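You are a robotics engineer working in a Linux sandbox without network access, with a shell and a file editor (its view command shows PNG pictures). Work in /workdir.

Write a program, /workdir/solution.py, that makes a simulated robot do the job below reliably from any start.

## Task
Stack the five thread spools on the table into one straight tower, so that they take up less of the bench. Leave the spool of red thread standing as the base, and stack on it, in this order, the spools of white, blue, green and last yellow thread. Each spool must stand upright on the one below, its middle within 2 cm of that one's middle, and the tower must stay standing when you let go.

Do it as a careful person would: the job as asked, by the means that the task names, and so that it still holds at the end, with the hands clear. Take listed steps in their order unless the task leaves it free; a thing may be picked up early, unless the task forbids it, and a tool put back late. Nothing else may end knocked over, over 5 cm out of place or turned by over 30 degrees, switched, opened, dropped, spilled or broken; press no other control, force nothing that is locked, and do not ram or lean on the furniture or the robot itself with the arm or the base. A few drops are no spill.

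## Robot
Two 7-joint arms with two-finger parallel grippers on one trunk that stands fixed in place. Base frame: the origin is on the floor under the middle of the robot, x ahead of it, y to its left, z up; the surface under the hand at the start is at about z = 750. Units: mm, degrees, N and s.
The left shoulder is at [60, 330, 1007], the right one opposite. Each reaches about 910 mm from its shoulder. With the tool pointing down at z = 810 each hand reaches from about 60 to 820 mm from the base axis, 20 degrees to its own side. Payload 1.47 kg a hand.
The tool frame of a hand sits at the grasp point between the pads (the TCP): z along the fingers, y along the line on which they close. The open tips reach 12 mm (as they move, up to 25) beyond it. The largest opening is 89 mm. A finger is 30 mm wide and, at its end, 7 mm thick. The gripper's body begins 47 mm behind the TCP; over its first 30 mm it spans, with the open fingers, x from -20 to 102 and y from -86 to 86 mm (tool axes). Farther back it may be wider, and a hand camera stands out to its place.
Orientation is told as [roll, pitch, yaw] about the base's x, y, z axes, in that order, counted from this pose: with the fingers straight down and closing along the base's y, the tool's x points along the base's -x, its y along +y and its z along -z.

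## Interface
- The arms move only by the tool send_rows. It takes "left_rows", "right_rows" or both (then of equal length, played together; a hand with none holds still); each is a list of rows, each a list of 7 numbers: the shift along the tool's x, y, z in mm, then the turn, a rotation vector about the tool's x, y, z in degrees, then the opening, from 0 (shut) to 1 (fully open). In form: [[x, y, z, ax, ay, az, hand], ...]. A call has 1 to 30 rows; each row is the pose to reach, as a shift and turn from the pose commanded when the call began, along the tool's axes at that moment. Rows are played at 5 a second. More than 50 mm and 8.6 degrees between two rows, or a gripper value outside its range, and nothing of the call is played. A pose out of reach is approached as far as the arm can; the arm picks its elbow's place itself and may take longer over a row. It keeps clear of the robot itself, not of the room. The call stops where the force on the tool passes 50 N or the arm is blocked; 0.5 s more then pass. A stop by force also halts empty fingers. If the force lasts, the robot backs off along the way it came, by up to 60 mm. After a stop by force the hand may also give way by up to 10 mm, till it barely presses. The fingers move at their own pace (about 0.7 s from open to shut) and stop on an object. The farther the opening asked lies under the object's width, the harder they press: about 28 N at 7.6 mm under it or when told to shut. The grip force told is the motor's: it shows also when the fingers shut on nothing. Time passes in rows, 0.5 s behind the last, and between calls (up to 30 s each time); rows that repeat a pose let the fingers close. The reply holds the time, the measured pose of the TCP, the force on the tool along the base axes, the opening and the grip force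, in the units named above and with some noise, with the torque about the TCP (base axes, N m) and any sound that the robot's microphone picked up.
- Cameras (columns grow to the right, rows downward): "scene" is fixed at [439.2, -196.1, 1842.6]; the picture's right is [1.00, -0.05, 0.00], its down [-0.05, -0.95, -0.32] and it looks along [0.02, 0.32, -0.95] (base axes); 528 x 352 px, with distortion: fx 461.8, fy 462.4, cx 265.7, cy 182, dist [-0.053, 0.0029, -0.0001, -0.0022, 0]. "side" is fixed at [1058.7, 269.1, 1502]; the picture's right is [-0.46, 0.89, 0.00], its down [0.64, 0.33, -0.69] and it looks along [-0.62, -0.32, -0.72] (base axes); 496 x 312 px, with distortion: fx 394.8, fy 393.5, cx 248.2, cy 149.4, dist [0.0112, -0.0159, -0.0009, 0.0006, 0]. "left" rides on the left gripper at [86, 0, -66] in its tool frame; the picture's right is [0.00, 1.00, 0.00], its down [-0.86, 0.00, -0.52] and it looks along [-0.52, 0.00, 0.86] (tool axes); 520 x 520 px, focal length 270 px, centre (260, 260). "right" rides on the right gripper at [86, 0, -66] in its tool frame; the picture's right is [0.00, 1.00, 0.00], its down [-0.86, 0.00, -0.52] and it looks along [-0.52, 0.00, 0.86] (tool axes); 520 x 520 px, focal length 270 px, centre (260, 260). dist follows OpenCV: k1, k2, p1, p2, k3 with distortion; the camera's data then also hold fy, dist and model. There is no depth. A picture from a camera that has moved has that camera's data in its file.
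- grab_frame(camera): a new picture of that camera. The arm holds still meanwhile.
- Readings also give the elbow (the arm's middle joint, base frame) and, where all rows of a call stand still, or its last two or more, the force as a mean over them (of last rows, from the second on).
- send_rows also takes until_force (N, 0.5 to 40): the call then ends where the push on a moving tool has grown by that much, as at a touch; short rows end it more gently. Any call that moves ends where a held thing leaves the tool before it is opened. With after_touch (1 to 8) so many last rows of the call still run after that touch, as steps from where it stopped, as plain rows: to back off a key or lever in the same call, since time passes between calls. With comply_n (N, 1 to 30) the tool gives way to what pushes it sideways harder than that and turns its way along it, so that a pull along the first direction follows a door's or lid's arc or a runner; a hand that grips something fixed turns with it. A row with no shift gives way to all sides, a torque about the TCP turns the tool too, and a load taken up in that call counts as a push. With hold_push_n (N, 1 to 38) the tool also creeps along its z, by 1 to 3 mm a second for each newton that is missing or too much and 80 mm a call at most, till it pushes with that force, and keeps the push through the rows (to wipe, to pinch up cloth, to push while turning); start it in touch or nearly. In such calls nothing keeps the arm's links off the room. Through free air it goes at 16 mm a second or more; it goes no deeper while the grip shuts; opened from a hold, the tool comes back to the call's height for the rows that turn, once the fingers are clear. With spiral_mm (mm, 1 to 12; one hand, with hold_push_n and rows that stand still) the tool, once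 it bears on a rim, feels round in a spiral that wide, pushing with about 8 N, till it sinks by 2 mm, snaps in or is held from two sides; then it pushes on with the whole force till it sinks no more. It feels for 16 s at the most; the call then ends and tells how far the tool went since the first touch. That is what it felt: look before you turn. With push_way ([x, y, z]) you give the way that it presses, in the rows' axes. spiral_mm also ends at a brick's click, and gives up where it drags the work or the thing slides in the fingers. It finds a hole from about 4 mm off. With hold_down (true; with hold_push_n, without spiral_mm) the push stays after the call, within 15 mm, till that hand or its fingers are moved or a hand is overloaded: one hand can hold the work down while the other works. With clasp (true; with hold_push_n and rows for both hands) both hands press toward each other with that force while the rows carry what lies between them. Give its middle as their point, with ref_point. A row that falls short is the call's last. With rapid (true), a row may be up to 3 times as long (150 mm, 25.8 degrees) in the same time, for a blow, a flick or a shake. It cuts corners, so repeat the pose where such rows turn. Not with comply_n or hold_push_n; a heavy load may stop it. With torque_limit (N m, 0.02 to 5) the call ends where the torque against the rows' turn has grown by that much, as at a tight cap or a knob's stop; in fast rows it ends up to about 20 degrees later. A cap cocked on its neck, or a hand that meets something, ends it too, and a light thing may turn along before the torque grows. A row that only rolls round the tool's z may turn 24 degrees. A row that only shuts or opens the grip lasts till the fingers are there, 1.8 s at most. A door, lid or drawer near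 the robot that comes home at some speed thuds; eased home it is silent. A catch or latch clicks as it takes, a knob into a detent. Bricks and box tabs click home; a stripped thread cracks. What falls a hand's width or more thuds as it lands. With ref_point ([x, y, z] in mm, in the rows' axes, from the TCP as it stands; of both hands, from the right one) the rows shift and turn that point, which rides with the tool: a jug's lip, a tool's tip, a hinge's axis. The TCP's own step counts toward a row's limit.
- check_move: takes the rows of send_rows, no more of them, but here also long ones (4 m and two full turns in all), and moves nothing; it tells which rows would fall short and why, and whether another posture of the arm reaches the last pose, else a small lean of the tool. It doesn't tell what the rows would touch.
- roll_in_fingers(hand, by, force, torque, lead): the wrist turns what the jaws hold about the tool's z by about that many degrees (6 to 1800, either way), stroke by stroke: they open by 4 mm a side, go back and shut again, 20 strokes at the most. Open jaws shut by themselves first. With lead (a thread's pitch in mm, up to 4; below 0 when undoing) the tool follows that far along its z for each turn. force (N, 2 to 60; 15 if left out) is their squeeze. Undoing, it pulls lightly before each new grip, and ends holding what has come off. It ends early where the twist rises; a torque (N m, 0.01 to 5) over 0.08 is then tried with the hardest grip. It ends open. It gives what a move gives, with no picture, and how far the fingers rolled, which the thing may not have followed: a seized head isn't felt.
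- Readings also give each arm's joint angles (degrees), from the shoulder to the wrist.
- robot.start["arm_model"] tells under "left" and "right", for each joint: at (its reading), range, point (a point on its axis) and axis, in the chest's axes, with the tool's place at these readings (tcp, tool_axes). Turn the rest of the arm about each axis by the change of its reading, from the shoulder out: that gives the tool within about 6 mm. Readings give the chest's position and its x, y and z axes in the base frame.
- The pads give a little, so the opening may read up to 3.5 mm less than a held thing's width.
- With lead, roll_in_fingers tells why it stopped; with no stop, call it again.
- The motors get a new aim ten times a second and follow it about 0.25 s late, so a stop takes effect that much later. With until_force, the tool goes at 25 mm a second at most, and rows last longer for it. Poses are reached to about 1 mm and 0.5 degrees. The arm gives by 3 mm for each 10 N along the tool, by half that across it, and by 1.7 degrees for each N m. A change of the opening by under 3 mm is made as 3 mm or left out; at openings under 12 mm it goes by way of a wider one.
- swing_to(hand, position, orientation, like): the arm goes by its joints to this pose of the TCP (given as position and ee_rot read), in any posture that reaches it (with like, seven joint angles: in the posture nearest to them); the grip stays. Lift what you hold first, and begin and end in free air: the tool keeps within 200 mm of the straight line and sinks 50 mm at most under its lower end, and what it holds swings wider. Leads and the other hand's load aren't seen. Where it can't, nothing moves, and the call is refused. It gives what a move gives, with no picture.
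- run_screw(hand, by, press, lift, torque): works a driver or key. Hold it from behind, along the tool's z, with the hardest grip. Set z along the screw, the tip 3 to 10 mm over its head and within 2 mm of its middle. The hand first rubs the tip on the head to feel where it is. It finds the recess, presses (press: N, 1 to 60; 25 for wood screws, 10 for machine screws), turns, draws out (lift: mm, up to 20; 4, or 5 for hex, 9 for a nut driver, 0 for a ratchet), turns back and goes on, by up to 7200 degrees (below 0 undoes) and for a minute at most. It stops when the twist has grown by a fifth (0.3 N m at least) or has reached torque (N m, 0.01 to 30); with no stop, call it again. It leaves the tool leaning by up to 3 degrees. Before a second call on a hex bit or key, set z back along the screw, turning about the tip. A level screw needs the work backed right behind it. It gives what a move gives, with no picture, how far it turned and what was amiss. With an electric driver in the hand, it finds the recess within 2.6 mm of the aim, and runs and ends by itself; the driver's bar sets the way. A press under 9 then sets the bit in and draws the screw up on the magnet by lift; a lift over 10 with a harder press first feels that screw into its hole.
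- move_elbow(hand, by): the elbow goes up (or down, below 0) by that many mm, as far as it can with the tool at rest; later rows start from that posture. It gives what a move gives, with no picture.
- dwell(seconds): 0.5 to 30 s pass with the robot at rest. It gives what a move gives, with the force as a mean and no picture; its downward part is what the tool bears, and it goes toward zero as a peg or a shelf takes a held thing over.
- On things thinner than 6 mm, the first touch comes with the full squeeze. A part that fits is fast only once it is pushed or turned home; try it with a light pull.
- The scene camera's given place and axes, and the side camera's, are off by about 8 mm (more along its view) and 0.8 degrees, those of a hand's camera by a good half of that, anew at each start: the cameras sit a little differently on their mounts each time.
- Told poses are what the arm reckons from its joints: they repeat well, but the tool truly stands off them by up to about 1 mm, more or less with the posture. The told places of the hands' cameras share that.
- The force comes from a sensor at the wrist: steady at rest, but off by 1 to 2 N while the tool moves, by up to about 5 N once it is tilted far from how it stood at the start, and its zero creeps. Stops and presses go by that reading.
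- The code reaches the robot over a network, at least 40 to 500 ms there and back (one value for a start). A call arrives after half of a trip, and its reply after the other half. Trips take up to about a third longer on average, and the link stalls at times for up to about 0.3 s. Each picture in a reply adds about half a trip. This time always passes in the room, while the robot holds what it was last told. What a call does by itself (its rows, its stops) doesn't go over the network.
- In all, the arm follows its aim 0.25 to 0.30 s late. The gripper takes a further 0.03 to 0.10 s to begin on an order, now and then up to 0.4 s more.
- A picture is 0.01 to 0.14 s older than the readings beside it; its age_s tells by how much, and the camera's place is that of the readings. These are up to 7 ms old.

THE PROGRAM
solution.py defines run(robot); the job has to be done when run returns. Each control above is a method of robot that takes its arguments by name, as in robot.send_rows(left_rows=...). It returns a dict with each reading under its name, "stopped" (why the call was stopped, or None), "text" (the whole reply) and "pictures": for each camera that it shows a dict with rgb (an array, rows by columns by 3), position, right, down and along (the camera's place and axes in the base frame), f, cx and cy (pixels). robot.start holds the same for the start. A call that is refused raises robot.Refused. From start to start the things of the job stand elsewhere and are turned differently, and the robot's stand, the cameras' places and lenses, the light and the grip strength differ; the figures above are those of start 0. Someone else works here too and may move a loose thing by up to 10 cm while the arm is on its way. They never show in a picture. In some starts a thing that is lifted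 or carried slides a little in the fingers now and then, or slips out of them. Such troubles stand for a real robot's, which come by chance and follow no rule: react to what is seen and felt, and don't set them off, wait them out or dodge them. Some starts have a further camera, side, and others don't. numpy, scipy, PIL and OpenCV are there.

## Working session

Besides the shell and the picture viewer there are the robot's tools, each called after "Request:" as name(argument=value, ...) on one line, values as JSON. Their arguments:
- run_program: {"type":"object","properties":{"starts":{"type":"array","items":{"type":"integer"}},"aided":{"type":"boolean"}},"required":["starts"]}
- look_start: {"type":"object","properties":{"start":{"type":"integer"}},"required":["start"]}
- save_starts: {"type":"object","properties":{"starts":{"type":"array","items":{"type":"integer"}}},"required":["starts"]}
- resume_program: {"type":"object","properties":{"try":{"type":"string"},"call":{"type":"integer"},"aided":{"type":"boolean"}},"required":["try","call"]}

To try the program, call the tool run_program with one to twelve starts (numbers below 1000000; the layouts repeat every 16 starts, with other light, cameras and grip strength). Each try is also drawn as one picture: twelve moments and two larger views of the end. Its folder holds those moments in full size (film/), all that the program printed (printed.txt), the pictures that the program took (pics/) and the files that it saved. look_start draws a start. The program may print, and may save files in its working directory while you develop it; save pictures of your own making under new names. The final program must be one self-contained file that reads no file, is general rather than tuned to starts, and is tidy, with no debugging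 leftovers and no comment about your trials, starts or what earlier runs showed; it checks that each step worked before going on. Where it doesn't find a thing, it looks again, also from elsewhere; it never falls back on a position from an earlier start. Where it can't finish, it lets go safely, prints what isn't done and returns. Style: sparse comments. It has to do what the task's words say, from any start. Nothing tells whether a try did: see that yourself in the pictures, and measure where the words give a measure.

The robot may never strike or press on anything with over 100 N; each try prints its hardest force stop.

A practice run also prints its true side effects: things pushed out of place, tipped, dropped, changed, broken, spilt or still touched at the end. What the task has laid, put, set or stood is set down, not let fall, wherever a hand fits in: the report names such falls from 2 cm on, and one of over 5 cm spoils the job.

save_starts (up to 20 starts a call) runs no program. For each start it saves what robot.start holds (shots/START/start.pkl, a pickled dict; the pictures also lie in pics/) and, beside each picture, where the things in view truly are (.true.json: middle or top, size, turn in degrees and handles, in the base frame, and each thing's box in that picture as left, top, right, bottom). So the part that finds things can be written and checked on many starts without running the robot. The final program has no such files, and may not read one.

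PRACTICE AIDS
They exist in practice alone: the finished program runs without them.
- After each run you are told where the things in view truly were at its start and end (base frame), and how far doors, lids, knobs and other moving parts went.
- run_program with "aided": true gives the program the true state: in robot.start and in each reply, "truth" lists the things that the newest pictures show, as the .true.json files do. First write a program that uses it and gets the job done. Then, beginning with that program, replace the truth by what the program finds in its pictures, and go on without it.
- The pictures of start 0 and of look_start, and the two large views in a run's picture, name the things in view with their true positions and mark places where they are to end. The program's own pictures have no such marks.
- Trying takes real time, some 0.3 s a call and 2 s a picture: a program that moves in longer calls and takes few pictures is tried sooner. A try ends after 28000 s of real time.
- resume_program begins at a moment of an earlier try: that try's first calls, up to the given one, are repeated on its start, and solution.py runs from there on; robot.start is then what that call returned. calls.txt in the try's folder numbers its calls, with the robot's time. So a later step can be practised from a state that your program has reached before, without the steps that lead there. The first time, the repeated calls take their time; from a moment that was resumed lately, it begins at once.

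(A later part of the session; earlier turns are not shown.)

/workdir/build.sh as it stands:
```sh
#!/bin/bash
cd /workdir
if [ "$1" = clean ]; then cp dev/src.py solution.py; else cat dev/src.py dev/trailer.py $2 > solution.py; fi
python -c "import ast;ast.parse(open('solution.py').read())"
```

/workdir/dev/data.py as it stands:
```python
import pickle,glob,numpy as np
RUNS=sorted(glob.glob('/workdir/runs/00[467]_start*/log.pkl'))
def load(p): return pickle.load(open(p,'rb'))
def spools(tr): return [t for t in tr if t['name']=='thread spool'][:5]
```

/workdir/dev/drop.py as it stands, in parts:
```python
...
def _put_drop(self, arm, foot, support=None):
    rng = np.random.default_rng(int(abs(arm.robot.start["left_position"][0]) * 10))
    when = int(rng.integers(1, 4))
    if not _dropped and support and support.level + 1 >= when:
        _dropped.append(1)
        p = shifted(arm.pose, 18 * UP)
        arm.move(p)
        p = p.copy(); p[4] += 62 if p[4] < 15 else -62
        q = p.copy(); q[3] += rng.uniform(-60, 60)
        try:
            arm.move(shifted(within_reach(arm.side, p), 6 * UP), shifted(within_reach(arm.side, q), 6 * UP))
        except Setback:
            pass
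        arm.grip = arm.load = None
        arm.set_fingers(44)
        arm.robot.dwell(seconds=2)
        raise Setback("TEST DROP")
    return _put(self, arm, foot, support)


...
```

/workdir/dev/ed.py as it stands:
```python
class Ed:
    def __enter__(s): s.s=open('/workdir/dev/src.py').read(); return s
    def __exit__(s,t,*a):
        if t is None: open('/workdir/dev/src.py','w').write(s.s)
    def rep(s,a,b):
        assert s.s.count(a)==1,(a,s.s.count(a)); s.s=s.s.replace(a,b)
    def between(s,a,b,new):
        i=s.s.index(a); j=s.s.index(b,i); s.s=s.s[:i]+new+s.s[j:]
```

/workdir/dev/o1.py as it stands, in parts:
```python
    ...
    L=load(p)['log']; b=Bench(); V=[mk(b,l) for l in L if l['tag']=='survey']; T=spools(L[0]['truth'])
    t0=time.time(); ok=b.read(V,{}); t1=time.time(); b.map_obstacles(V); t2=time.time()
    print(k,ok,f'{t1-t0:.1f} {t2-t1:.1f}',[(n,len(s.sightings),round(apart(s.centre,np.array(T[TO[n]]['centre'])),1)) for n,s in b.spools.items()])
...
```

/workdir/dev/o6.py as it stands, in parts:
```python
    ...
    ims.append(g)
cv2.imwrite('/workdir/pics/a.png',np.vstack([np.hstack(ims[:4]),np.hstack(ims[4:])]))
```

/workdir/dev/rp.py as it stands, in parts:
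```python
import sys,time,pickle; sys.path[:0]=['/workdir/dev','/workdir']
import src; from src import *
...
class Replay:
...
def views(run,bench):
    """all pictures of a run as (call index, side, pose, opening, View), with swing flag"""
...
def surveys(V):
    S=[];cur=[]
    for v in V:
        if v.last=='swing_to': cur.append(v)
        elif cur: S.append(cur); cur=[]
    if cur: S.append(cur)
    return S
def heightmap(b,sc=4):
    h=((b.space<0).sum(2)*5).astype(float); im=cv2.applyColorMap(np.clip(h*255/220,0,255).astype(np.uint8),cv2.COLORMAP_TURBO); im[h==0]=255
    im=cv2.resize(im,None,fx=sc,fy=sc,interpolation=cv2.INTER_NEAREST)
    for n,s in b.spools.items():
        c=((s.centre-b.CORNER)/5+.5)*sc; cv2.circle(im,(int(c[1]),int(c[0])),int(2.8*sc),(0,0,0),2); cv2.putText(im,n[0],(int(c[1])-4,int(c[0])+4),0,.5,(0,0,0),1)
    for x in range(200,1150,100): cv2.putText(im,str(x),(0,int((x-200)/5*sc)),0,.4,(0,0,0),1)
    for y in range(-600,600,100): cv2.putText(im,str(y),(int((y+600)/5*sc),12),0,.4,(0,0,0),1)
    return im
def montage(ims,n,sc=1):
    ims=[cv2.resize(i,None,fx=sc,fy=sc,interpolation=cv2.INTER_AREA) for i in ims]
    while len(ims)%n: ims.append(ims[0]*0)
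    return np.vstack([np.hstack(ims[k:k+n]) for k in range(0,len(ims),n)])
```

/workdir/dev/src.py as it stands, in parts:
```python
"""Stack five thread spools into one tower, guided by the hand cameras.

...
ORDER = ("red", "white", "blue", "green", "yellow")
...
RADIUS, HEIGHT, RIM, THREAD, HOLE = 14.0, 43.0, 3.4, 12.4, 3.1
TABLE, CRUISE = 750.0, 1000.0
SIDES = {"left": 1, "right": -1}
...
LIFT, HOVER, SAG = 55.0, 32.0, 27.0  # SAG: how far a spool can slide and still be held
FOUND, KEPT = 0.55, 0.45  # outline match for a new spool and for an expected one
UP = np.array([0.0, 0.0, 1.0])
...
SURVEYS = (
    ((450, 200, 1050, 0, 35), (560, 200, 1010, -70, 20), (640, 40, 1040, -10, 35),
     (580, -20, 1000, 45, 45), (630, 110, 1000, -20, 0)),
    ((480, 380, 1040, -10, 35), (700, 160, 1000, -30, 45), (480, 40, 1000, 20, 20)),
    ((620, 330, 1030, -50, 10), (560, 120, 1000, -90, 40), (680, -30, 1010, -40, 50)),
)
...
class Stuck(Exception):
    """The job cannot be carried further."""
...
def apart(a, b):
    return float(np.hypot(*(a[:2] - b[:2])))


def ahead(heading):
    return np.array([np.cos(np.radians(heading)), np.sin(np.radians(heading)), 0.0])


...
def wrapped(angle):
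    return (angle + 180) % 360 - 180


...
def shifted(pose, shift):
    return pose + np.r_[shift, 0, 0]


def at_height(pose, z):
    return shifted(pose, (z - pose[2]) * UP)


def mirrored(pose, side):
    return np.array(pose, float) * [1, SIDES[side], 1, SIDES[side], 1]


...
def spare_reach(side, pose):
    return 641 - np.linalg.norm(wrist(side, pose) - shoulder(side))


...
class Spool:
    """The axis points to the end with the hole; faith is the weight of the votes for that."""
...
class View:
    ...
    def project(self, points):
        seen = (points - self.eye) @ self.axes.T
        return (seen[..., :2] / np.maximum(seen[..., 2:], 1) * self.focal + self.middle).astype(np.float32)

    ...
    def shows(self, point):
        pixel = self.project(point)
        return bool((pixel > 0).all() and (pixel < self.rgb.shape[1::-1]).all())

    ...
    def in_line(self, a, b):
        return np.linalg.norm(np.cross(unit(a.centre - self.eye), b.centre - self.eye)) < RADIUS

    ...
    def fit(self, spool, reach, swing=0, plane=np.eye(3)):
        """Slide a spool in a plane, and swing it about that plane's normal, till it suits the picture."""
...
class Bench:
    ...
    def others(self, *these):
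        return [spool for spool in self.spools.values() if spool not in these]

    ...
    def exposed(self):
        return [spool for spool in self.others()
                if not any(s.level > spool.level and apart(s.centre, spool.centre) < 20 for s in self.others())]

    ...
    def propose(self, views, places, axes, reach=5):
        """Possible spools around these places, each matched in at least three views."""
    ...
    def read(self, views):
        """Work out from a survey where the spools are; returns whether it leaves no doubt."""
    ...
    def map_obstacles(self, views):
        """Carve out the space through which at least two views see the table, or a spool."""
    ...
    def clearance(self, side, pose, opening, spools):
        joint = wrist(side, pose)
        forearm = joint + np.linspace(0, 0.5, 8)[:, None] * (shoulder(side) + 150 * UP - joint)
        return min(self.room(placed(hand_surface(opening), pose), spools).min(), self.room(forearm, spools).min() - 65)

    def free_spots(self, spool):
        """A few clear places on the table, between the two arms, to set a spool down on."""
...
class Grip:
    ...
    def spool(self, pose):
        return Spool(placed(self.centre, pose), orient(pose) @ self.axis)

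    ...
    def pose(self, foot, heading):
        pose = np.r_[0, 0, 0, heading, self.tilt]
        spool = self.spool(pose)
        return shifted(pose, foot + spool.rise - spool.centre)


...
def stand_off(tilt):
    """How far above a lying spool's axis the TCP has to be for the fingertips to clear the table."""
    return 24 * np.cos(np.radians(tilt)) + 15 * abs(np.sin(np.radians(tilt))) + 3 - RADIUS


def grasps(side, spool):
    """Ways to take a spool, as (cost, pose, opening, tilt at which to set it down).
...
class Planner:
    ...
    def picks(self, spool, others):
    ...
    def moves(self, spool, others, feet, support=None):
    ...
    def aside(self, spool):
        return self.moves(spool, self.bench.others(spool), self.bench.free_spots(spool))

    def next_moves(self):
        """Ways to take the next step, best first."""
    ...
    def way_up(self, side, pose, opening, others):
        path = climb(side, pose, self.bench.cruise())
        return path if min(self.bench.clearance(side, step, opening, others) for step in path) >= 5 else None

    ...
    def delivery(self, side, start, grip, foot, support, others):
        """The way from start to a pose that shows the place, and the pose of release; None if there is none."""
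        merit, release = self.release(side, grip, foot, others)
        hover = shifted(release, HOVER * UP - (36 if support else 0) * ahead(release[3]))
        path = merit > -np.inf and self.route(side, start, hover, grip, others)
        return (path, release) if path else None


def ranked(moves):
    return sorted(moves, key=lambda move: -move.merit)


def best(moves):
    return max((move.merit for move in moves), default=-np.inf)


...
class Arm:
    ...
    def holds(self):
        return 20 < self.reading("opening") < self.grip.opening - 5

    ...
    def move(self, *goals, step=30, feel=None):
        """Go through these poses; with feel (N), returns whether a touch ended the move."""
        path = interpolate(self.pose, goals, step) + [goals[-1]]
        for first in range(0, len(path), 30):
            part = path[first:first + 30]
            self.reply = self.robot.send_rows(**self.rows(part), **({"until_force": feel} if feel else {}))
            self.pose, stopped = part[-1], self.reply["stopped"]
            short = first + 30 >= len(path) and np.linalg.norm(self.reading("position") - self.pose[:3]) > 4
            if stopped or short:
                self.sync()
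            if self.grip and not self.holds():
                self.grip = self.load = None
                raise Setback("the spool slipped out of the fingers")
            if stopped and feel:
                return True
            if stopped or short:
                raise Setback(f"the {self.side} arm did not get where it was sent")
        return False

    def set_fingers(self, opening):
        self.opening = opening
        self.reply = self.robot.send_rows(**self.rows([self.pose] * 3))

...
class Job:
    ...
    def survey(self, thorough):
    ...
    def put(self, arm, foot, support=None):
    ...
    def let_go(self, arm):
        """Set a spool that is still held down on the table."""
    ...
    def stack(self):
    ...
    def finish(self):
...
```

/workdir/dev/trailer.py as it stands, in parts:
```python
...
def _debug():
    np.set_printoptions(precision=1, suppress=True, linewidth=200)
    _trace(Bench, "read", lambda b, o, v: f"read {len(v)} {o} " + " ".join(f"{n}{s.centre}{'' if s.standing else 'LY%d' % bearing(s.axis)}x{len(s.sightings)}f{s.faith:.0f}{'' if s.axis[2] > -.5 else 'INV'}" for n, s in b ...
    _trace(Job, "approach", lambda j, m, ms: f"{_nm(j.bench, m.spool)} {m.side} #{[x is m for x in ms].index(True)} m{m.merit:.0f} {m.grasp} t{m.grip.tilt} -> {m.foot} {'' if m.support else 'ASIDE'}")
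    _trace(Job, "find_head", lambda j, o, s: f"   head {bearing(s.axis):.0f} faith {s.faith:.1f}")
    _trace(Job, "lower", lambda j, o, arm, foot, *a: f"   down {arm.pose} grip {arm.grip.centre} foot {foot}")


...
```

```bash
cd /workdir; sed -i 's/b.read(V,{})/b.read(V)/' dev/o1.py; cat > /tmp/b.py <<'E'
import sys; sys.path[:0]=['/workdir/dev']
from rp import *
r=Replay('010_start3'); b=Bench(); V=views('010_start3',b); b.read(V[:10])
S=surveys(V); print([len(s) for s in S]); ims=[]
for v in S[-1][:22]:
    s=Spool(np.array([746,-22,814.5])); s0=Spool(np.array([745,-21,771.5]))
    if not v.shows(s.top): print(v.i,'out'); continue
    print(v.i,round(v.fit(s,5)[0],2),round(v.fit(s0,5)[0],2),v.in_line(s,s0))
    u=v.project(s.centre); im=np.pad(v.rgb,((90,90),(90,90),(0,0)))[int(u[1])+40:int(u[1])+140,int(u[0])+40:int(u[0])+140,::-1]
    im=cv2.resize(im,(300,300),interpolation=cv2.INTER_CUBIC); cv2.putText(im,'%d %.2f'%(v.i,v.fit(s,5)[0]),(5,15),0,.5,(0,255,255),1); ims.append(im)
cv2.imwrite('/workdir/pics/a.png',montage(ims,6))
for run in ('010_start7','010_start3','010_start6','010_start4','009_start7'):
  r=Replay(run)
  for i,(n,k,o,ref) in enumerate(r.log):
    if n=='send_rows' and k.get('until_force',9)<3:
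        side='left' if 'left_rows' in k else 'right'; p=np.array(o[side+'_position']); T=[t for t in r.log[i+1][2].get('truth',[]) if t['name']=='thread spool']
        t=min(T,key=lambda t:np.linalg.norm(t['centre']-p+12*UP))
        print(run,i,(o['stopped'] or '')[:18],p,o[side+'_wrist_force'],t['centre'],t['tilt'],'gap',(t['centre'][2]-771+20)%43-20)
E
python /tmp/b.py
```

```text
[10, 44]
51 0.53 0.58 False
53 out
55 0.74 0.48 True
57 0.47 0.58 False
59 out
62 0.51 0.54 False
64 0.29 0.6 False
66 0.53 0.48 True
68 0.48 0.59 False
70 0.44 0.46 True
72 0.49 0.47 False
74 0.75 0.44 False
76 out
79 out
81 0.63 0.58 False
83 out
85 out
87 0.54 0.61 False
89 0.72 0.49 True
92 out
94 0.49 0.58 False
96 0.63 0.54 True
010_start7 35 stopped in row 26  [ 460.2 -157.1  827.2] [-0.1, 0.1, 0.2] [460.0, -157.0, 815.0] 0 gap 1.0
010_start7 54 stopped in row 28  [670.1   4.7 784. ] [0.0, -0.1, 0.5] [669.0, 4.0, 772.0] 0 gap 1.0
010_start7 118 stopped in row 26  [604.6  61.8 790.5] [0.2, -0.4, 0.2] [600.0, 73.0, 772.0] 2 gap 1.0
010_start7 137 stopped in row 27  [ 461.2 -157.6  870.8] [0.2, -0.3, 0.5] [461.0, -157.0, 858.0] 0 gap 1.0
010_start7 156 stopped in row 25  [ 461.7 -157.7  916.2] [0.2, -0.2, 0.8] [462.0, -158.0, 900.0] 0 gap 0.0
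010_start7 175 stopped in row 28  [ 462.7 -158.4  956. ] [0.2, -0.1, 0.8] [463.0, -158.0, 943.0] 0 gap 0.0
010_start3 36 stopped in row 23  [745.  -21.5 830.8] [0.2, 0.6, 0.5] [745.0, -21.0, 815.0] 0 gap 1.0
010_start6 117 stopped in row 27  [640.   -0.8 777.1] [-0.1, 0.0, 0.6] [640.0, 0.0, 764.0] 90 gap -7.0
010_start6 172 stopped in row 27  [693.  215.7 827.2] [-0.1, -0.4, 0.3] [693.0, 216.0, 814.0] 0 gap 0.0
010_start6 191 stopped in row 27  [693.2 216.4 870. ] [-0.1, -0.5, 0.7] [693.0, 217.0, 857.0] 0 gap 0.0
010_start6 245 stopped in row 25  [693.9 216.5 915.8] [0.0, -0.6, 0.7] [694.0, 217.0, 900.0] 0 gap 0.0
010_start6 264 stopped in row 27  [694.4 216.7 957.1] [-0.2, -0.7, 1.1] [694.0, 217.0, 943.0] 0 gap 0.0
010_start4 84 stopped in row 28  [585.5  30.4 784.3] [-0.5, 0.1, 0.2] [585.0, 31.0, 772.0] 0 gap 1.0
010_start4 148 stopped in row 27  [585.6  29.2 777.2] [0.9, -0.3, 0.9] [586.0, 30.0, 764.0] 90 gap -7.0
010_start4 168 stopped in row 27  [584.7 -56.3 790.1] [-0.3, 0.4, 0.6] [580.0, -70.0, 772.0] 1 gap 1.0
010_start4 188 stopped in row 27  [807.7 226.3 827.7] [0.8, -0.1, 1.2] [808.0, 227.0, 815.0] 0 gap 1.0
010_start4 207 stopped in row 27  [585.1  29.5 784.5] [0.7, -0.2, 0.8] [586.0, 30.0, 772.0] 1 gap 1.0
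010_start4 226 stopped in row 28  [807.4 226.4 870.2] [0.4, -0.3, 1.2] [808.0, 227.0, 858.0] 1 gap 1.0
010_start4 245 stopped in row 28  [807.9 226.7 913.5] [0.5, 0.0, 1.4] [808.0, 227.0, 900.0] 0 gap 0.0
010_start4 264 stopped in row 28  [807.3 226.5 955.7] [0.5, 0.1, 1.7] [808.0, 227.0, 943.0] 1 gap 0.0
009_start7 35 stopped in row 26  [ 460.8 -157.3  827.5] [0.1, -0.1, 0.6] [461.0, -157.0, 815.0] 0 gap 1.0
009_start7 88 stopped in row 27  [670.    4.9 784.6] [0.2, -0.1, 0.5] [670.0, 4.0, 772.0] 0 gap 1.0
009_start7 147 stopped in row 28  [605.4  66.7 789. ] [-0.1, -0.1, 0.5] [600.0, 80.0, 772.0] 180 gap 1.0
009_start7 166 stopped in row 28  [ 461.2 -157.7  870.1] [0.0, 0.0, 0.5] [461.0, -157.0, 858.0] 179 gap 1.0
009_start7 185 stopped in row 29  [ 461.3 -157.5  910.3] [0.5, -0.1, 0.7] [461.0, -157.0, 900.0] 0 gap 0.0
009_start7 204 stopped in row 28  [ 461.8 -157.6  955.7] [0.2, 0.0, 0.8] [462.0, -157.0, 943.0] 0 gap 0.0
```

View /workdir/pics/a.png

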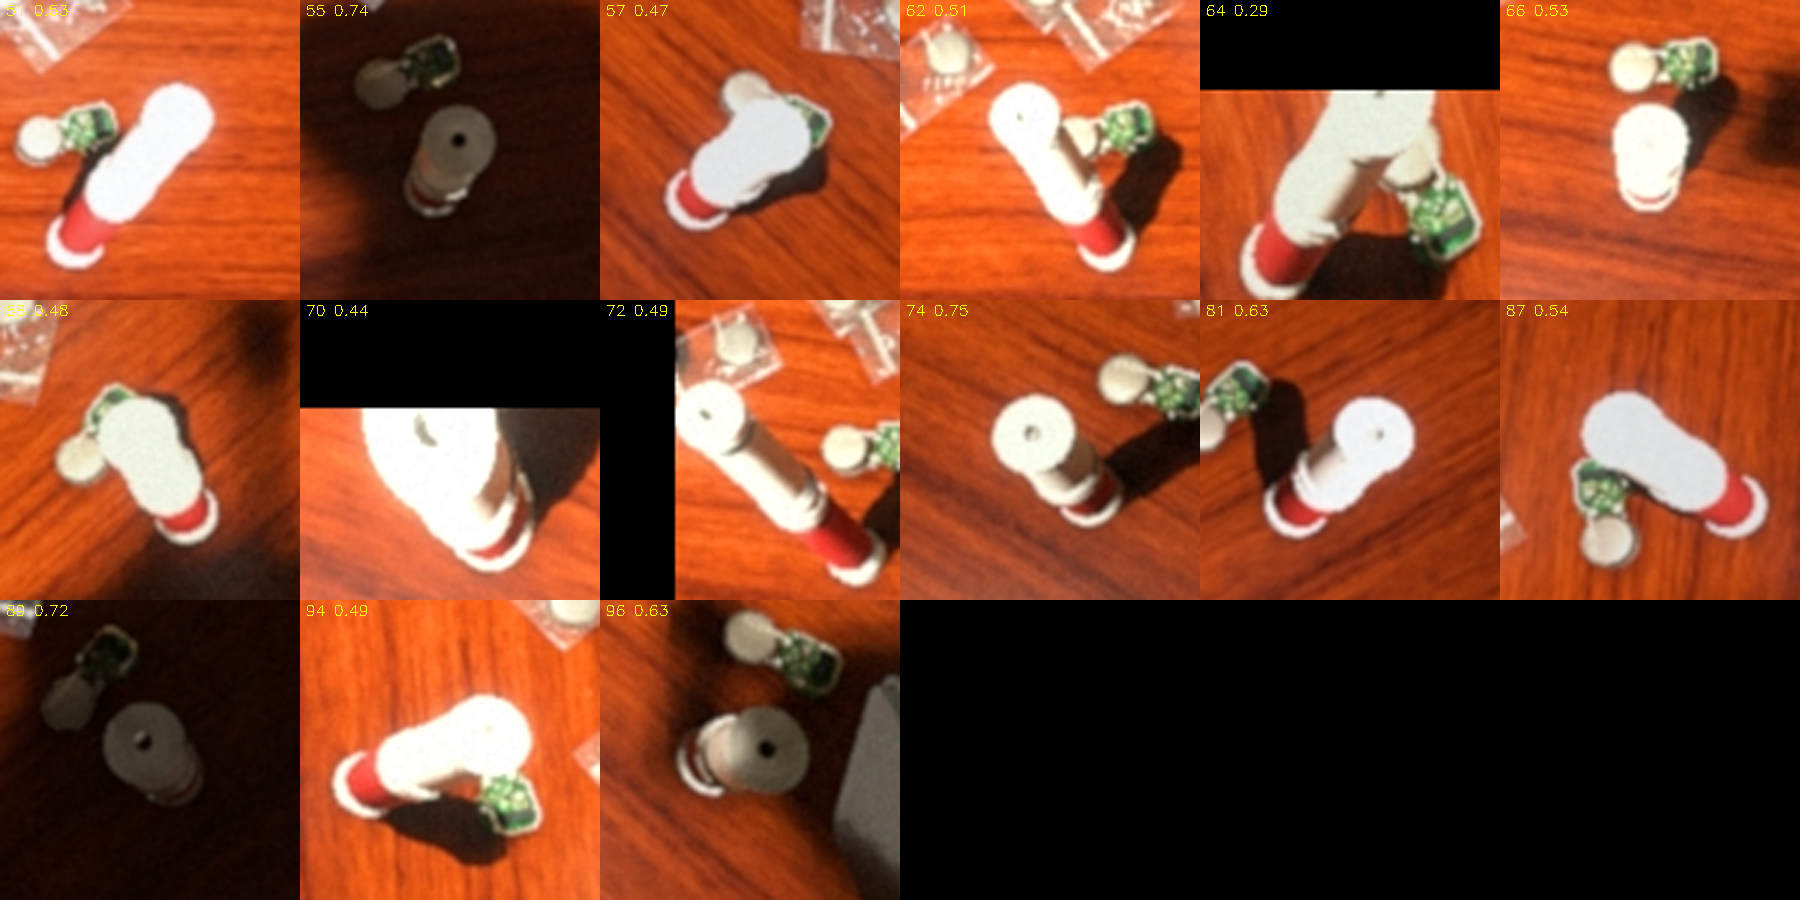

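```bash
cd /workdir; python - <<'E'
import sys; sys.path.insert(0,'dev')
from ed import Ed
with Ed() as e:
    e.rep('''        self.edges = np.dstack([edges.real, edges.imag]).astype(np.float32)
''','''        burnt = cv2.erode((log > log.max(axis=(0, 1)) - 0.13).all(axis=2).astype(np.uint8), np.ones((3, 3)))
        self.edges = np.dstack([edges.real, edges.imag, burnt]).astype(np.float32)
''')
    e.rep('''        scores = -(edges[..., 0] @ np.cos(angle) + edges[..., 1] @ np.sin(angle)) / len(points)
''','''        agreement = -edges[..., 0] * np.cos(angle) - edges[..., 1] * np.sin(angle)
        scores = (agreement + 0.33 * edges[..., 2]).mean(axis=1)  # burnt-out parts may hide an edge
''')
    e.rep('''            own = [view for view, _ in spool.sightings if not any(view.in_line(spool, other) for other in spools)]
            under = [other for other in spools if apart(spool.centre, other.centre) < 22]
            rest = [other for other in spools if other not in under]
''','''            under = [other for other in spools if apart(spool.centre, other.centre) < 22]
            rest = [other for other in spools if other not in under]
            own = [view for view, _ in spool.sightings if not any(view.in_line(spool, other) for other in rest)]
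''')
E
cat > dev/s1.py <<'E'
import sys; sys.path[:0]=['/workdir/dev']
from rp import *
TO={'white':0,'red':1,'blue':2,'green':3,'yellow':4}
SP=[mirrored(p,s) for r in SURVEYS for p in r for s in SIDES]
def allsurveys(V):
    S=[];cur=[]
    for v in V:
        k=[j for j,p in enumerate(SP) if apart(p,v.pose)<45 and abs(wrapped(p[3]-v.pose[3]))<2 and abs(p[4]-v.pose[4])<2 and v.side==list(SIDES)[j%2]]
        if v.last=='swing_to' and k:
            if any(u.k==k[0] for u in cur): S.append(cur); cur=[]
            v.k=k[0]; cur.append(v)
    return S+[cur]
if __name__=='__main__':
  for run in sys.argv[1:]:
    r=Replay(run); b=Bench(); V=views(run,b)
    orig=b.sift
    def sift(found,vs):
        out=orig(found,vs); b.rej=[s for s in found if all(np.linalg.norm(s.centre-o.centre)>12 for o in out)]; return out
    b.sift=sift
    for S in allsurveys(V):
        S=S[:10]; T=None
        for v in S:
            t=[t for t in r.log[v.i][2].get('truth',[]) if t['name']=='thread spool']
            if len(t)>=5: T=t
        if T and b.spools:
            hue={n:s.hues for n,s in b.spools.items()}
            b.spools={n:Spool(np.array(T[i]['centre'])+.4*UP,hues=hue.get(n,[])) for n,i in TO.items()}
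        t=time.time(); ok=b.read(S)
        print(run,S[0].i,ok,f'{time.time()-t:.0f}s'," ".join(f"{n}:{np.linalg.norm(s.centre-T[TO[n]]['centre']) if T else 0:.1f}{'' if s.standing else 'LY'}x{len(s.sightings)}e{s.evidence:.1f}f{s.faith:.0f}" for n,s in b.spools.items()),'| rej',[(s.centre.round().tolist(),len(s.sightings),round(s.evidence,1)) for s in sorted(b.rej,key=lambda s:-s.evidence)[:4]])
E
python dev/s1.py 010_start3 010_start7 010_start4 009_start1 > /tmp/o1 & python dev/s1.py 010_start6 009_start2 009_start7 >/tmp/o2; wait; cat /tmp/o1 /tmp/o2
```

```text
010_start3 2 True 15s green:0.7x10e4.1f23 yellow:0.6x9e3.5f20 blue:0.8x9e2.9f13 red:1.1x8e2.9f15 white:1.0x6e1.9f12 | rej []
010_start3 51 True 9s green:0.7x10e4.1f23 blue:0.7x10e3.9f19 yellow:0.6x9e3.6f20 red:0.4x0e0.0f0 white:1.7x6e1.1f3 | rej [([632.0, -92.0, 814.0], 3, 0.9)]
010_start3 98 True 10s green:0.7x10e4.0f23 blue:0.7x10e3.9f19 yellow:0.6x9e3.5f20 red:0.4x0e0.0f0 white:1.5x6e1.1f3 | rej []
010_start7 2 True 14s yellow:0.7x10e4.1f24 green:0.9x7e3.0f13 blue:1.0x5e2.1f10 white:0.8x6e2.0f6 red:0.9x5e1.9f9 | rej []
010_start7 78 True 47s yellow:0.7x10e4.1f24 green:0.6x10e4.0f24 red:0.4x0e0.0f0 white:0.5x5e1.5f11 blue:0.8LYx5e1.4f0 | rej []
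010_start4 3 True 16s blue:0.8x10e4.1f22 yellow:0.6x8e3.1f16 green:1.3x7e2.7f9 red:1.4x6e2.2f6 white:0.9x5e1.3f1 | rej []
010_start4 24 True 10s blue:0.6x10e4.1f24 yellow:0.5x8e3.2f16 green:1.2x7e2.6f9 red:1.2x6e2.2f6 white:0.8x5e1.2f0 | rej []
010_start4 108 True 52s blue:0.6x10e4.1f24 yellow:0.5x8e3.1f16 white:1.4LYx10e3.0f0 green:1.2x7e2.6f9 red:1.1x6e2.2f6 | rej []
009_start1 3 True 17s white:0.7x10e4.0f25 blue:0.7x9e3.7f22 red:1.3x8e3.7f19 yellow:0.5x8e3.1f12 green:0.7x7e2.6f9 | rej []
009_start1 41 True 10s white:0.8x10e3.9f23 blue:0.6x9e3.7f22 red:1.3x8e3.7f19 yellow:0.5x8e3.2f12 green:0.7x7e2.6f8 | rej []
009_start1 71 False 10s blue:0.6x9e3.6f22 yellow:0.5x8e3.1f13 green:0.7x7e2.6f8 red:99.2x0e0.0f0 white:44.9x3e0.6f10 | rej [([584.0, 84.0, 814.0], 3, 0.7)]
010_start6 2 True 14s green:1.0x9e3.8f21 red:0.9x7e2.7f12 blue:0.7x6e2.6f6 white:1.0x7e2.2f8 yellow:1.4x7e2.2f4 | rej []
010_start6 39 True 7s green:1.0x9e3.9f21 blue:0.7x6e2.6f6 white:1.1x7e2.3f9 yellow:1.3x7e2.2f4 red:21.1x0e0.0f0 | rej [([692.0, 216.0, 772.0], 7, 2.8), ([702.0, 276.0, 814.0], 3, 0.8), ([679.0, 188.0, 814.0], 3, 0.7)]
010_start6 73 False 9s green:0.9x9e3.9f21 blue:0.6x6e2.6f6 yellow:1.3x7e2.1f3 white:150.3x0e0.0f0 red:48.6x3e0.9f7 | rej [([692.0, 215.0, 772.0], 7, 2.8), ([679.0, 185.0, 814.0], 3, 0.7)]
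010_start6 137 True 9s green:1.0x9e3.9f21 white:1.5x10e3.8f21 blue:0.6x6e2.6f6 yellow:1.5x7e2.2f5 red:21.1x0e0.0f0 | rej [([692.0, 216.0, 772.0], 7, 2.8), ([702.0, 273.0, 814.0], 4, 0.9), ([679.0, 186.0, 814.0], 3, 0.8), ([702.0, 275.0, 814.0], 3, 0.8)]
010_start6 211 True 10s green:1.3x6e2.3f11 yellow:1.4x7e2.2f3 red:0.4x0e0.0f0 white:0.4x0e0.0f0 blue:1.2x6e2.1f14 | rej []
009_start2 3 True 16s blue:1.0x9e3.9f21 red:1.1x9e3.7f20 yellow:0.9x7e3.3f15 white:1.2x9e3.2f12 green:1.0x7e3.0f12 | rej []
009_start2 80 True 10s yellow:1.6x10e4.6f25 blue:1.2x8e3.4f18 green:1.2x7e3.0f12 red:0.4x0e0.0f0 white:1.7x6e1.7f18 | rej [([621.0, 18.0, 814.0], 4, 1.3), ([616.0, 20.0, 814.0], 3, 1.2), ([622.0, 19.0, 814.0], 4, 1.0)]
009_start7 2 True 15s yellow:0.8x10e4.1f24 green:1.2x7e3.0f13 blue:1.1x5e2.1f10 white:0.9x6e2.0f8 red:1.0x5e1.9f9 | rej []
009_start7 54 True 9s yellow:0.8x10e4.1f24 green:1.1x7e2.9f13 blue:1.0x5e2.1f10 red:0.4x0e0.0f0 white:0.5x5e1.5f11 | rej []
009_start7 112 True 48s yellow:0.9x10e4.1f24 green:0.5x10e4.0f24 blue:2.1LYx7e1.7f0 red:0.4x0e0.0f0 white:0.6x5e1.5f11 | rej []
```

```bash
cd /workdir; python - <<'E'
import sys; sys.path.insert(0,'dev')
from ed import Ed
with Ed() as e:
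    e.rep("    sightings: list = field(default_factory=list)\n    evidence: float = 0.0\n","    sightings: dict = field(default_factory=dict)  # view: pixel of the top\n    scores: dict = field(default_factory=dict)\n")
    e.rep("        spool.sightings.append((view, view.project(seen.top)))\n","        spool.sightings[view], spool.scores[view] = view.project(seen.top), score\n")
    e.rep("        spool.evidence += score - KEPT\n","")
    e.rep('''        index, views, pixels = zip(*[(i, *s) for i, spool in enumerate(self.landmarks) for s in spool.sightings])
''','''        index, views, pixels = zip(*[(i, *sighting) for i, spool in enumerate(self.landmarks)
                                     for sighting in spool.sightings.items()])
''')
    e.rep("target.sightings[-1][1]","target.sightings[view]")
    e.between("    def sift(self","            covers = ",'''    def sift(self, found, views):
        """The spools that explain the views best. One that stands high is the top of the pile."""
        spools = []
        for spool in sorted(found, key=lambda spool: sum(KEPT - score for score in spool.scores.values())):
            rivals = [other for other in found if np.linalg.norm(other.centre - spool.centre) > 12]
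            own = [view for view, score in spool.scores.items()
                   if not any(rival.scores.get(view, 0) > score and view.in_line(spool, rival) for rival in rivals)]
            under = [other for other in spools if apart(spool.centre, other.centre) < 22]
            rest = [other for other in spools if other not in under]
            if (len(own) < 3 or any(other.level >= spool.level for other in under)
                    or (spool.level and any(other.level for other in rest))):
                continue
''')
E
sed -i 's/round(s.evidence,1)/round(EV(s),1)/; s/{s.evidence:.1f}/{EV(s):.1f}/; s/-s.evidence/-EV(s)/; s/^TO=/EV=lambda s:sum(x-KEPT for x in s.scores.values())\nTO=/' dev/s1.py
python dev/s1.py 010_start3 010_start7 010_start4 009_start1 > /tmp/o1 & python dev/s1.py 010_start6 009_start2 009_start7 >/tmp/o2; wait; cat /tmp/o1 /tmp/o2 | grep -v "rej \[\]"; cat /tmp/o1 /tmp/o2 | grep -c True
```

```text
010_start3 51 True 10s green:0.7x10e4.1f23 blue:0.7x10e3.9f19 yellow:0.6x9e3.6f20 red:0.4x0e0.0f0 white:1.7x6e1.1f3 | rej [([632.0, -92.0, 814.0], 3, 0.9)]
009_start1 71 True 10s white:1.4x10e4.4f24 red:1.3x8e3.7f19 blue:0.6x9e3.6f22 yellow:0.5x8e3.1f13 green:0.7x7e2.6f8 | rej [([584.0, 84.0, 814.0], 3, 0.7), ([586.0, -2.0, 814.0], 3, 0.6)]
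010_start6 39 True 9s green:0.9x9e3.9f21 red:0.8x7e2.8f12 blue:0.7x6e2.6f6 white:1.0x7e2.3f9 yellow:1.2x7e2.2f4 | rej [([690.0, 194.0, 814.0], 3, 0.9), ([702.0, 276.0, 814.0], 3, 0.8), ([690.0, 194.0, 814.0], 3, 0.7), ([690.0, 194.0, 814.0], 3, 0.7)]
010_start6 73 True 51s green:0.9x9e3.9f21 red:0.7x7e2.8f12 blue:0.7x6e2.6f6 yellow:1.3x7e2.1f3 white:1.2LYx8e1.5f0 | rej [([690.0, 194.0, 814.0], 3, 0.9), ([702.0, 270.0, 814.0], 3, 0.8), ([679.0, 185.0, 814.0], 3, 0.7)]
010_start6 137 True 9s green:1.0x9e3.9f21 white:1.3x10e3.8f21 red:0.8x7e2.8f12 blue:0.7x6e2.6f6 yellow:1.4x7e2.2f5 | rej [([702.0, 272.0, 814.0], 4, 0.9), ([690.0, 194.0, 814.0], 3, 0.9), ([679.0, 186.0, 814.0], 3, 0.8), ([702.0, 275.0, 814.0], 3, 0.8)]
009_start2 80 True 9s yellow:1.6x10e4.6f25 blue:1.2x8e3.4f18 green:1.2x7e3.0f12 red:0.4x0e0.0f0 white:1.7x6e1.7f18 | rej [([621.0, 18.0, 814.0], 4, 1.3), ([616.0, 20.0, 814.0], 3, 1.2), ([622.0, 19.0, 814.0], 4, 1.0)]
21
```

```bash
cd /workdir; python - <<'E'
import sys; sys.path.insert(0,'dev')
from ed import Ed
with Ed() as e:
    e.rep('''        if len(spools) < len(ORDER):
            found += self.propose(views, table + RADIUS * UP, [ahead(angle) for angle in range(0, 180, 15)])
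            spools = self.sift(found, views)
''','''        if len(spools) >= len(ORDER):  # only make sure that none of these is really lying
            table = table[[any(apart(place, spool.centre) < 45 for spool in spools) for place in table]]
        found += self.propose(views, table + RADIUS * UP, [ahead(angle) for angle in range(0, 180, 15)])
        spools = self.sift(found, views)
''')
E
cat > /tmp/b.py <<'E'
import sys; sys.path[:0]=['/workdir/dev']
from s1 import *
ims=[]
for run in ('010_start6','010_start4'):
    r=Replay(run); b=Bench(); V=views(run,b); t=time.time(); b.read(V[:10]); print(time.time()-t); b.map_obstacles(V[:10]); P=Planner(b)
    ims.append(heightmap(b,3))
    M=P.next_moves()
    for m in M[:12]:
        o=b.others(m.spool); print(m.side,round(m.merit),m.grasp,bool(P.way_up(m.side,m.grasp,44,o)),bool(P.delivery(m.side,m.grasp,m.grip,m.foot,m.support,o)))
    for n,k,o,ref in r.log[20:40]:
        if n=='check_move': print(o['text'][:300])
    if run=='010_start4':
        b.map_obstacles(allsurveys(V)[1]); ims.append(heightmap(b,3))
        w=b.spools['white']
        for side in SIDES:
            for c,pose,op,t in grasps(side,w):
                sr=min(spare_reach(side,pose),spare_reach(side,shifted(pose,LIFT*UP)))
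                if sr>-8: print(side,pose,round(sr),round(b.clearance(side,pose,op,b.others(w)),1))
cv2.imwrite('/workdir/pics/a.png',montage(ims,3,.85))
E
python /tmp/b.py
```

```text
19.776177644729614
right 19 [ 718.8 -234.1  784.    38.3   40. ] True False
right 18 [ 718.8 -234.1  784.    53.3   40. ] True False
right 18 [ 718.8 -234.1  784.    68.3   40. ] True False
right 17 [ 718.8 -234.1  784.    38.3   48. ] True False
right 16 [ 718.8 -234.1  784.    53.3   48. ] True False
right 16 [ 718.8 -234.1  784.    68.3   48. ] True False
right 14 [ 718.8 -234.1  784.    23.3   40. ] True False
right 12 [ 718.8 -234.1  784.    23.3   48. ] True False
right 9 [ 718.8 -234.1  784.    83.3   40. ] True False
right 8 [ 718.8 -234.1  784.   -81.7   48. ] True True
right 7 [ 718.8 -234.1  784.    83.3   48. ] True False
right 3 [ 718.8 -234.1  784.   -81.7   40. ] True True
every row is in reach
20.40429949760437
right [879.9 -83.2 784.    1.8  40. ] -8 30.9
right [879.9 -83.2 784.    1.8  48. ] 5 39.3
right [879.9 -83.2 784.   16.8  40. ] -4 33.5
right [879.9 -83.2 784.   16.8  48. ] 9 43.7
right [879.9 -83.2 784.   31.8  40. ] -8 32.2
right [879.9 -83.2 784.   31.8  48. ] 5 46.5
```

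View /workdir/pics/a.png

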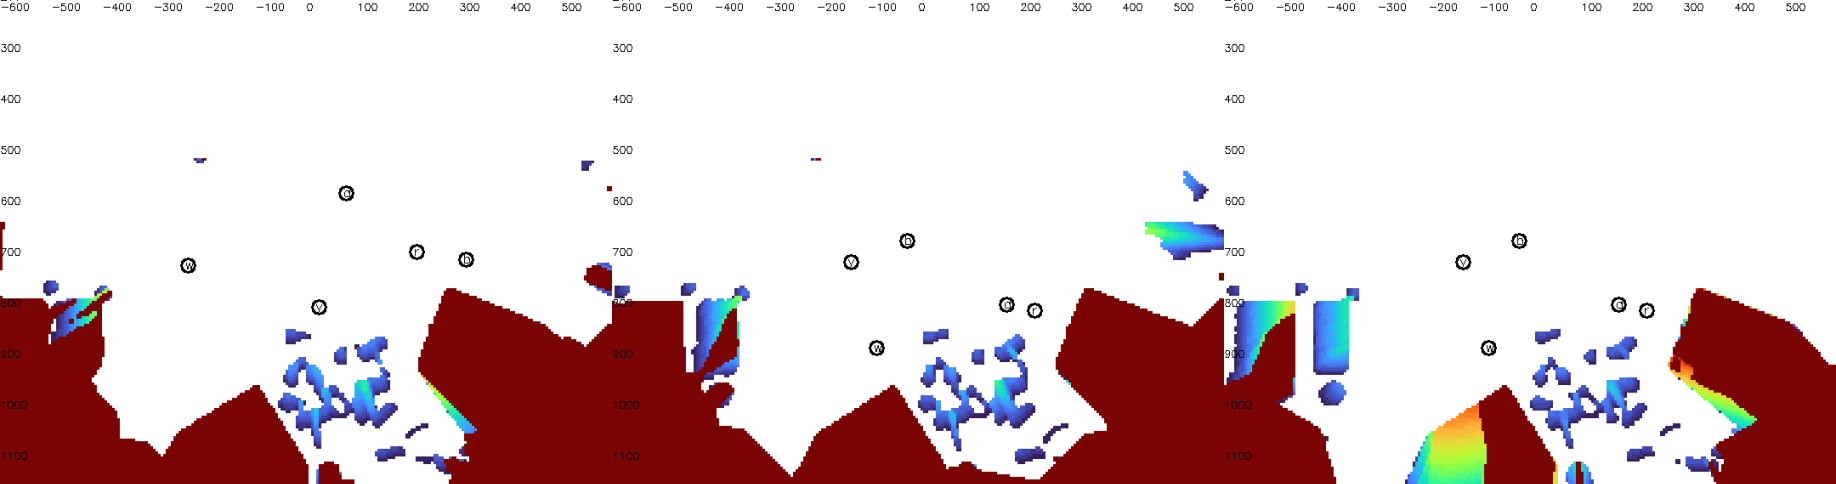

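```bash
cd /workdir; python - <<'E'
import sys; sys.path.insert(0,'dev')
from ed import Ed
with Ed() as e:
    e.rep('''        height[near_side & (ndimage.distance_transform_edt(top) < 5)] = 0
''','''        height[near_side & (ndimage.distance_transform_edt(top) < 5)] = 0
        things, _ = ndimage.label(height > 0)
        height[(np.bincount(things.ravel())[things] < 24) & (height > 40)] = 40  # a speck of glare is no post
''')
    e.rep("for tilt in (0, 10, 20, 30, 40, 48):","for tilt in (0, 10, 20, 30, 40, 48, 58):")
    e.rep('''        for tilt in (0, 20, 40):
            pose = np.r_[spool.centre + stand_off(tilt) * UP, heading, tilt]
            yield detour + 0.1 * tilt, pose, 56 if angle % 180 else 40, tilt
        if angle % 180 == 0:
''','''        by_ends = angle % 180 > 0
        for tilt, along, higher in product((0, 20, 40, 55), (0, -10, 10), (0, 11) if by_ends else (0, 5)):
            point = spool.centre + along * ahead(heading) + (stand_off(tilt) + higher) * UP
            yield detour + 0.1 * (tilt + abs(along) + higher), np.r_[point, heading, tilt], 56 if by_ends else 40, tilt
        if not by_ends:
''')
    e.between("    def next_moves(self)","    def way_up(self",'''    def next_moves(self):
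        """Ways to take the next step, best first."""
        bench, tower = self.bench, self.bench.tower()
        wanted = bench.spools.get(ORDER[len(tower)])
        if not wanted:
            raise Stuck(f"the {ORDER[len(tower)]} spool is nowhere to be seen")
        loose = [spool for spool in bench.exposed() if spool not in tower and spool is not wanted]
        for spool in loose:
            if spool.level > 0:
                yield from self.aside(spool)
                return

        if tower and wanted.upright:
            top, others = tower[-1], bench.others(wanted)
            for spool in loose:  # clear away now what a taller tower would hem in
                if apart(spool.centre, top.centre) < 150:
                    later = best(self.picks(spool, bench.others(spool, wanted) + [Spool(top.centre + HEIGHT * UP)]))
                    if later < 16:
                        yield from (move for move in self.aside(spool) if move.merit > later + 4)
            options = self.moves(wanted, others, [top.top], top)
            for move in self.aside(wanted)[:1]:  # set it down on the way, for a better grasp or the other hand
                then = best(self.moves(Spool(move.foot + wanted.rise), others, [top.top]))
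                if then > -np.inf:
                    options += [replace(move, merit=min(move.merit, then) - 10) for move in self.aside(wanted)]
            yield from ranked(options)
        else:
            yield from self.aside(wanted)
        for spool in loose:
            if apart(spool.centre, wanted.centre) < 90:
                yield from self.aside(spool)

''')
    e.rep("    return sorted(moves, key=lambda move: -move.merit)\n","    return sorted(moves, key=lambda move: -move.merit)\n")
    e.rep('''        return ranked(moves)

    def viewpoints''','''        return ranked(moves)[:20]

    def viewpoints''')
    e.rep("for move in moves[:40]:","for move in moves:")
    e.rep('''                for spool in self.exposed()}''','''                for spool in self.others() if spool is target or spool in self.exposed()}''')
    e.rep("if self.grip and not self.holds():","if self.grip and (not self.holds() or \"left the tool\" in str(stopped)):")
    e.rep("arm.move(*path, step=25)","arm.move(*path, step=22)")
    e.between("    def stack(self)","    def finish(self",'''    def stack(self):
        known = thorough = False
        for _ in range(30):
            try:
                for arm in self.arms.values():
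                    self.let_go(arm)
                if not known:
                    self.survey(thorough)
                    known = True
                if self.step():
                    return
                thorough = False
            except Setback as setback:
                print(f"Looking again: {setback}.")
                self.planner.troubles += [(arm.side, arm.pose) for arm in self.arms.values()]
                known = False
            except Stuck as doubt:
                if thorough:
                    raise
                print(f"Looking more closely: {doubt}.")
                known, thorough = False, True
        raise Stuck("too many steps went wrong")

''')
    e.between("    def let_go(self","    def step(self",'''    def let_go(self, arm):
        """Set a spool that is still held down on the table."""
        for spot in self.bench.free_spots(arm.load) if arm.grip else ():
            with suppress(Setback):
                self.put(arm, spot)
            if not arm.grip:
                return
        if arm.grip:
            arm.move(at_height(arm.pose, TABLE + 20), step=3, feel=2.5)
            arm.open()

''')
    e.rep("for action in (self.let_go, self.park) if arm.grip else (self.park,):","for action in (self.let_go, self.park):")
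    e.rep("from dataclasses import","from contextlib import suppress\nfrom dataclasses import")
    e.rep('''    def look(self):''','''    def open(self):
        opening, self.grip, self.load = self.grip.opening, None, None
        self.set_fingers(opening)

    def look(self):''')
    e.rep('''            arm.grip = arm.load = None
            arm.set_fingers(move.grip.opening)
''','''            arm.open()
''')
    e.rep('''        grip, arm.grip, arm.load = arm.grip, None, None
        left = grip.spool(arm.pose)
''','''        left = arm.grip.spool(arm.pose)
''')
    e.rep("        arm.set_fingers(grip.opening)\n","        arm.open()\n")
E
sed -i 's/ #{\[x is m for x in ms\].index(True)}//' dev/trailer.py
cat > dev/p1.py <<'E'
import sys; sys.path[:0]=['/workdir/dev']
from s1 import *
for run in sys.argv[1:]:
    r=Replay(run); b=Bench(); V=views(run,b)[:10]; print(run,b.read(V)); b.map_obstacles(V); P=Planner(b)
    for step in range(10):
        if len(b.tower())==5: break
        t0=time.time(); d=None
        for i,m in enumerate(P.next_moves()):
            o=b.others(m.spool); d=P.way_up(m.side,m.grasp,m.grip.opening,o) and P.delivery(m.side,m.grasp,m.grip,m.foot,m.support,o)
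            if d: break
        if not d: print('   NO MOVES'); break
        n=[n for n,s in b.spools.items() if s is m.spool][0]
        print(f'   {n:6} {m.side:5} #{i} merit {m.merit:.0f}',m.grasp,'->',d[1],'carry',round(d[0][0][2]),'' if m.support else 'ASIDE',f'{time.time()-t0:.1f}s')
        b.spools[n]=Spool(m.foot+m.spool.rise,hues=m.spool.hues)
E
python dev/p1.py 010_start6 010_start4 008_start8 008_start0 > /tmp/o1 & python dev/p1.py 010_start7 008_start11 009_start2 010_start3 > /tmp/o2; wait; cat /tmp/o1 /tmp/o2
```

```text
010_start6 True
   white  right #0 merit 20 [ 718.8 -234.1  784.     8.3   40. ] -> [692.4 215.6 827.   40.8  40. ] carry 824  1.0s
   blue   left  #0 merit 18 [706.4 311.2 784.  -61.7  40. ] -> [692.4 215.6 870.  -10.3  40. ] carry 824  0.8s
   green  left  #0 merit 30 [576.3  76.8 784.  -26.1   0. ] -> [692.4 215.6 913.  -10.3   0. ] carry 824  1.5s
   yellow left  #0 merit 22 [800.1  23.  784.  -22.5  30. ] -> [692.4 215.6 956.  -10.3  30. ] carry 1004  1.2s
010_start4 True
   white  right #0 merit 8 [879.9 -83.2 784.   16.8  48. ] -> [595.  45. 784.  35.  48.] carry 864 ASIDE 0.8s
   white  left  #0 merit 19 [595.  45. 784. -28.  40.] -> [806.8 226.3 827.   22.1  40. ] carry 824  2.1s
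   green  left  #0 merit 15 [794.8 172.  784.   47.9  20. ] -> [595.  45. 784. -28.  20.] carry 824 ASIDE 0.3s
   blue   left  #0 merit 21 [669.4 -23.  784.  -30.1  30. ] -> [806.8 226.3 870.   22.1  30. ] carry 824  1.7s
   green  left  #0 merit 22 [595.  45. 784. -28.  20.] -> [806.8 226.3 913.   22.1  20. ] carry 824  1.7s
   yellow left  #0 merit 22 [ 711.9 -132.7  784.   -35.4   30. ] -> [806.8 226.3 956.    7.1  30. ] carry 824  1.2s
008_start8 True
   white  right #0 merit 30 [ 539.4 -155.1  784.    20.     0. ] -> [ 635.1 -175.   827.    15.1    0. ] carry 824  1.7s
   blue   left  #0 merit 11 [801.4 -78.1 784.  -58.8  48. ] -> [ 635.1 -175.   870.   -41.3   48. ] carry 904  1.1s
   green  right #0 merit 30 [616.5  21.8 784.   32.3   0. ] -> [ 635.1 -175.   913.    15.1    0. ] carry 844  1.9s
   yellow right #0 merit 30 [585.5 -35.1 784.   29.3   0. ] -> [ 635.1 -175.   956.    15.1    0. ] carry 824  1.7s
008_start0 True
   white  left  #0 merit 30 [637.6 -46.  784.  -33.1   0. ] -> [607.6  78.8 827.  -24.6   0. ] carry 864  1.9s
   blue   left  #0 merit 30 [474.4 262.5 784.   -9.3   0. ] -> [607.6  78.8 870.  -24.6   0. ] carry 824  1.6s
   green  left  #0 merit 30 [636.5 245.8 784.   -8.3   0. ] -> [607.6  78.8 913.  -24.6   0. ] carry 824  1.3s
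   yellow left  #0 merit 21 [ 677.3   88.9  784.  -126.3   20. ] -> [607.6  78.8 956.  -24.6  20. ] carry 1004  1.0s
010_start7 True
   white  right #0 merit 29 [ 726.8 -263.4  784.     5.7    0. ] -> [ 460.4 -157.4  827.    38.3    0. ] carry 864  1.2s
   green  right #0 merit 21 [ 486.6 -109.6  784.    57.3    0. ] -> [670.    5.  784.   28.8   0. ] carry 864 ASIDE 0.8s
   blue   left  #0 merit 28 [654.9 219.2 784.  -10.5  10. ] -> [ 460.4 -157.4  870.   -50.6   10. ] carry 824  1.3s
   green  left  #0 merit 30 [670.   5. 784. -28.   0.] -> [ 460.4 -157.4  913.   -50.6    0. ] carry 864  1.6s
   yellow left  #0 merit 30 [573.5 -21.8 784.  -34.4   0. ] -> [ 460.4 -157.4  956.   -50.6    0. ] carry 824  1.9s
008_start11 True
   white  left  #0 merit 28 [ 616.5 -126.5  784.   -39.4   10. ] -> [690.3 102.6 827.  -19.8  10. ] carry 824  1.7s
   blue   right #0 merit 21 [764.1 -39.1 784.   67.4  20. ] -> [690.3 102.6 870.   34.5  20. ] carry 824  1.3s
   green  left  #0 merit 29 [586.6 169.5 784.   -2.    0. ] -> [690.3 102.6 913.  -19.8   0. ] carry 824  1.7s
   yellow right #0 merit 21 [728.4  22.7 784.   57.8  30. ] -> [690.3 102.6 956.   34.5  30. ] carry 824  1.3s
009_start2 True
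   white  left  #0 merit 27 [708.3  36.8 784.  -39.3  10. ] -> [ 610.  -121.7  827.   -39.4   10. ] carry 824  1.6s
   yellow right #0 merit 27 [ 667.3 -139.8  784.   -12.6    0. ] -> [620.  20. 784.  32.   0.] carry 864 ASIDE 0.5s
   blue   right #0 merit 28 [679.5  86.7 784.   33.9  10. ] -> [ 610.  -121.7  870.    20.7   10. ] carry 904  1.7s
   green  left  #0 merit 28 [735.5 196.7 784.  -11.2  10. ] -> [ 610.  -121.7  913.   -39.4   10. ] carry 824  1.3s
   yellow right #0 merit 30 [620.  20. 784.  32.   0.] -> [ 610.  -121.7  956.    20.7    0. ] carry 1004  1.9s
010_start3 True
   white  left  #0 merit 25 [ 661.9 -169.1  784.   -39.7   20. ] -> [744.2 -20.4 827.  -27.1  20. ] carry 824  1.6s
   blue   left  #0 merit 25 [462.4 108.4 784.  -28.8  20. ] -> [744.2 -20.4 870.  -27.1  20. ] carry 824  1.9s
   green  left  #0 merit 25 [568.4 -54.7 784.  -37.1  20. ] -> [744.2 -20.4 913.  -27.1  20. ] carry 824  2.0s
   yellow right #0 merit 25 [ 627.1 -100.6  784.    22.    20. ] -> [744.2 -20.4 956.   24.3  20. ] carry 824  1.7s
```

```bash
cd /workdir; sed -i 's|^    _trace(Job, "lower".*||' dev/trailer.py; ./build.sh debug
```

```text
(no output)
```

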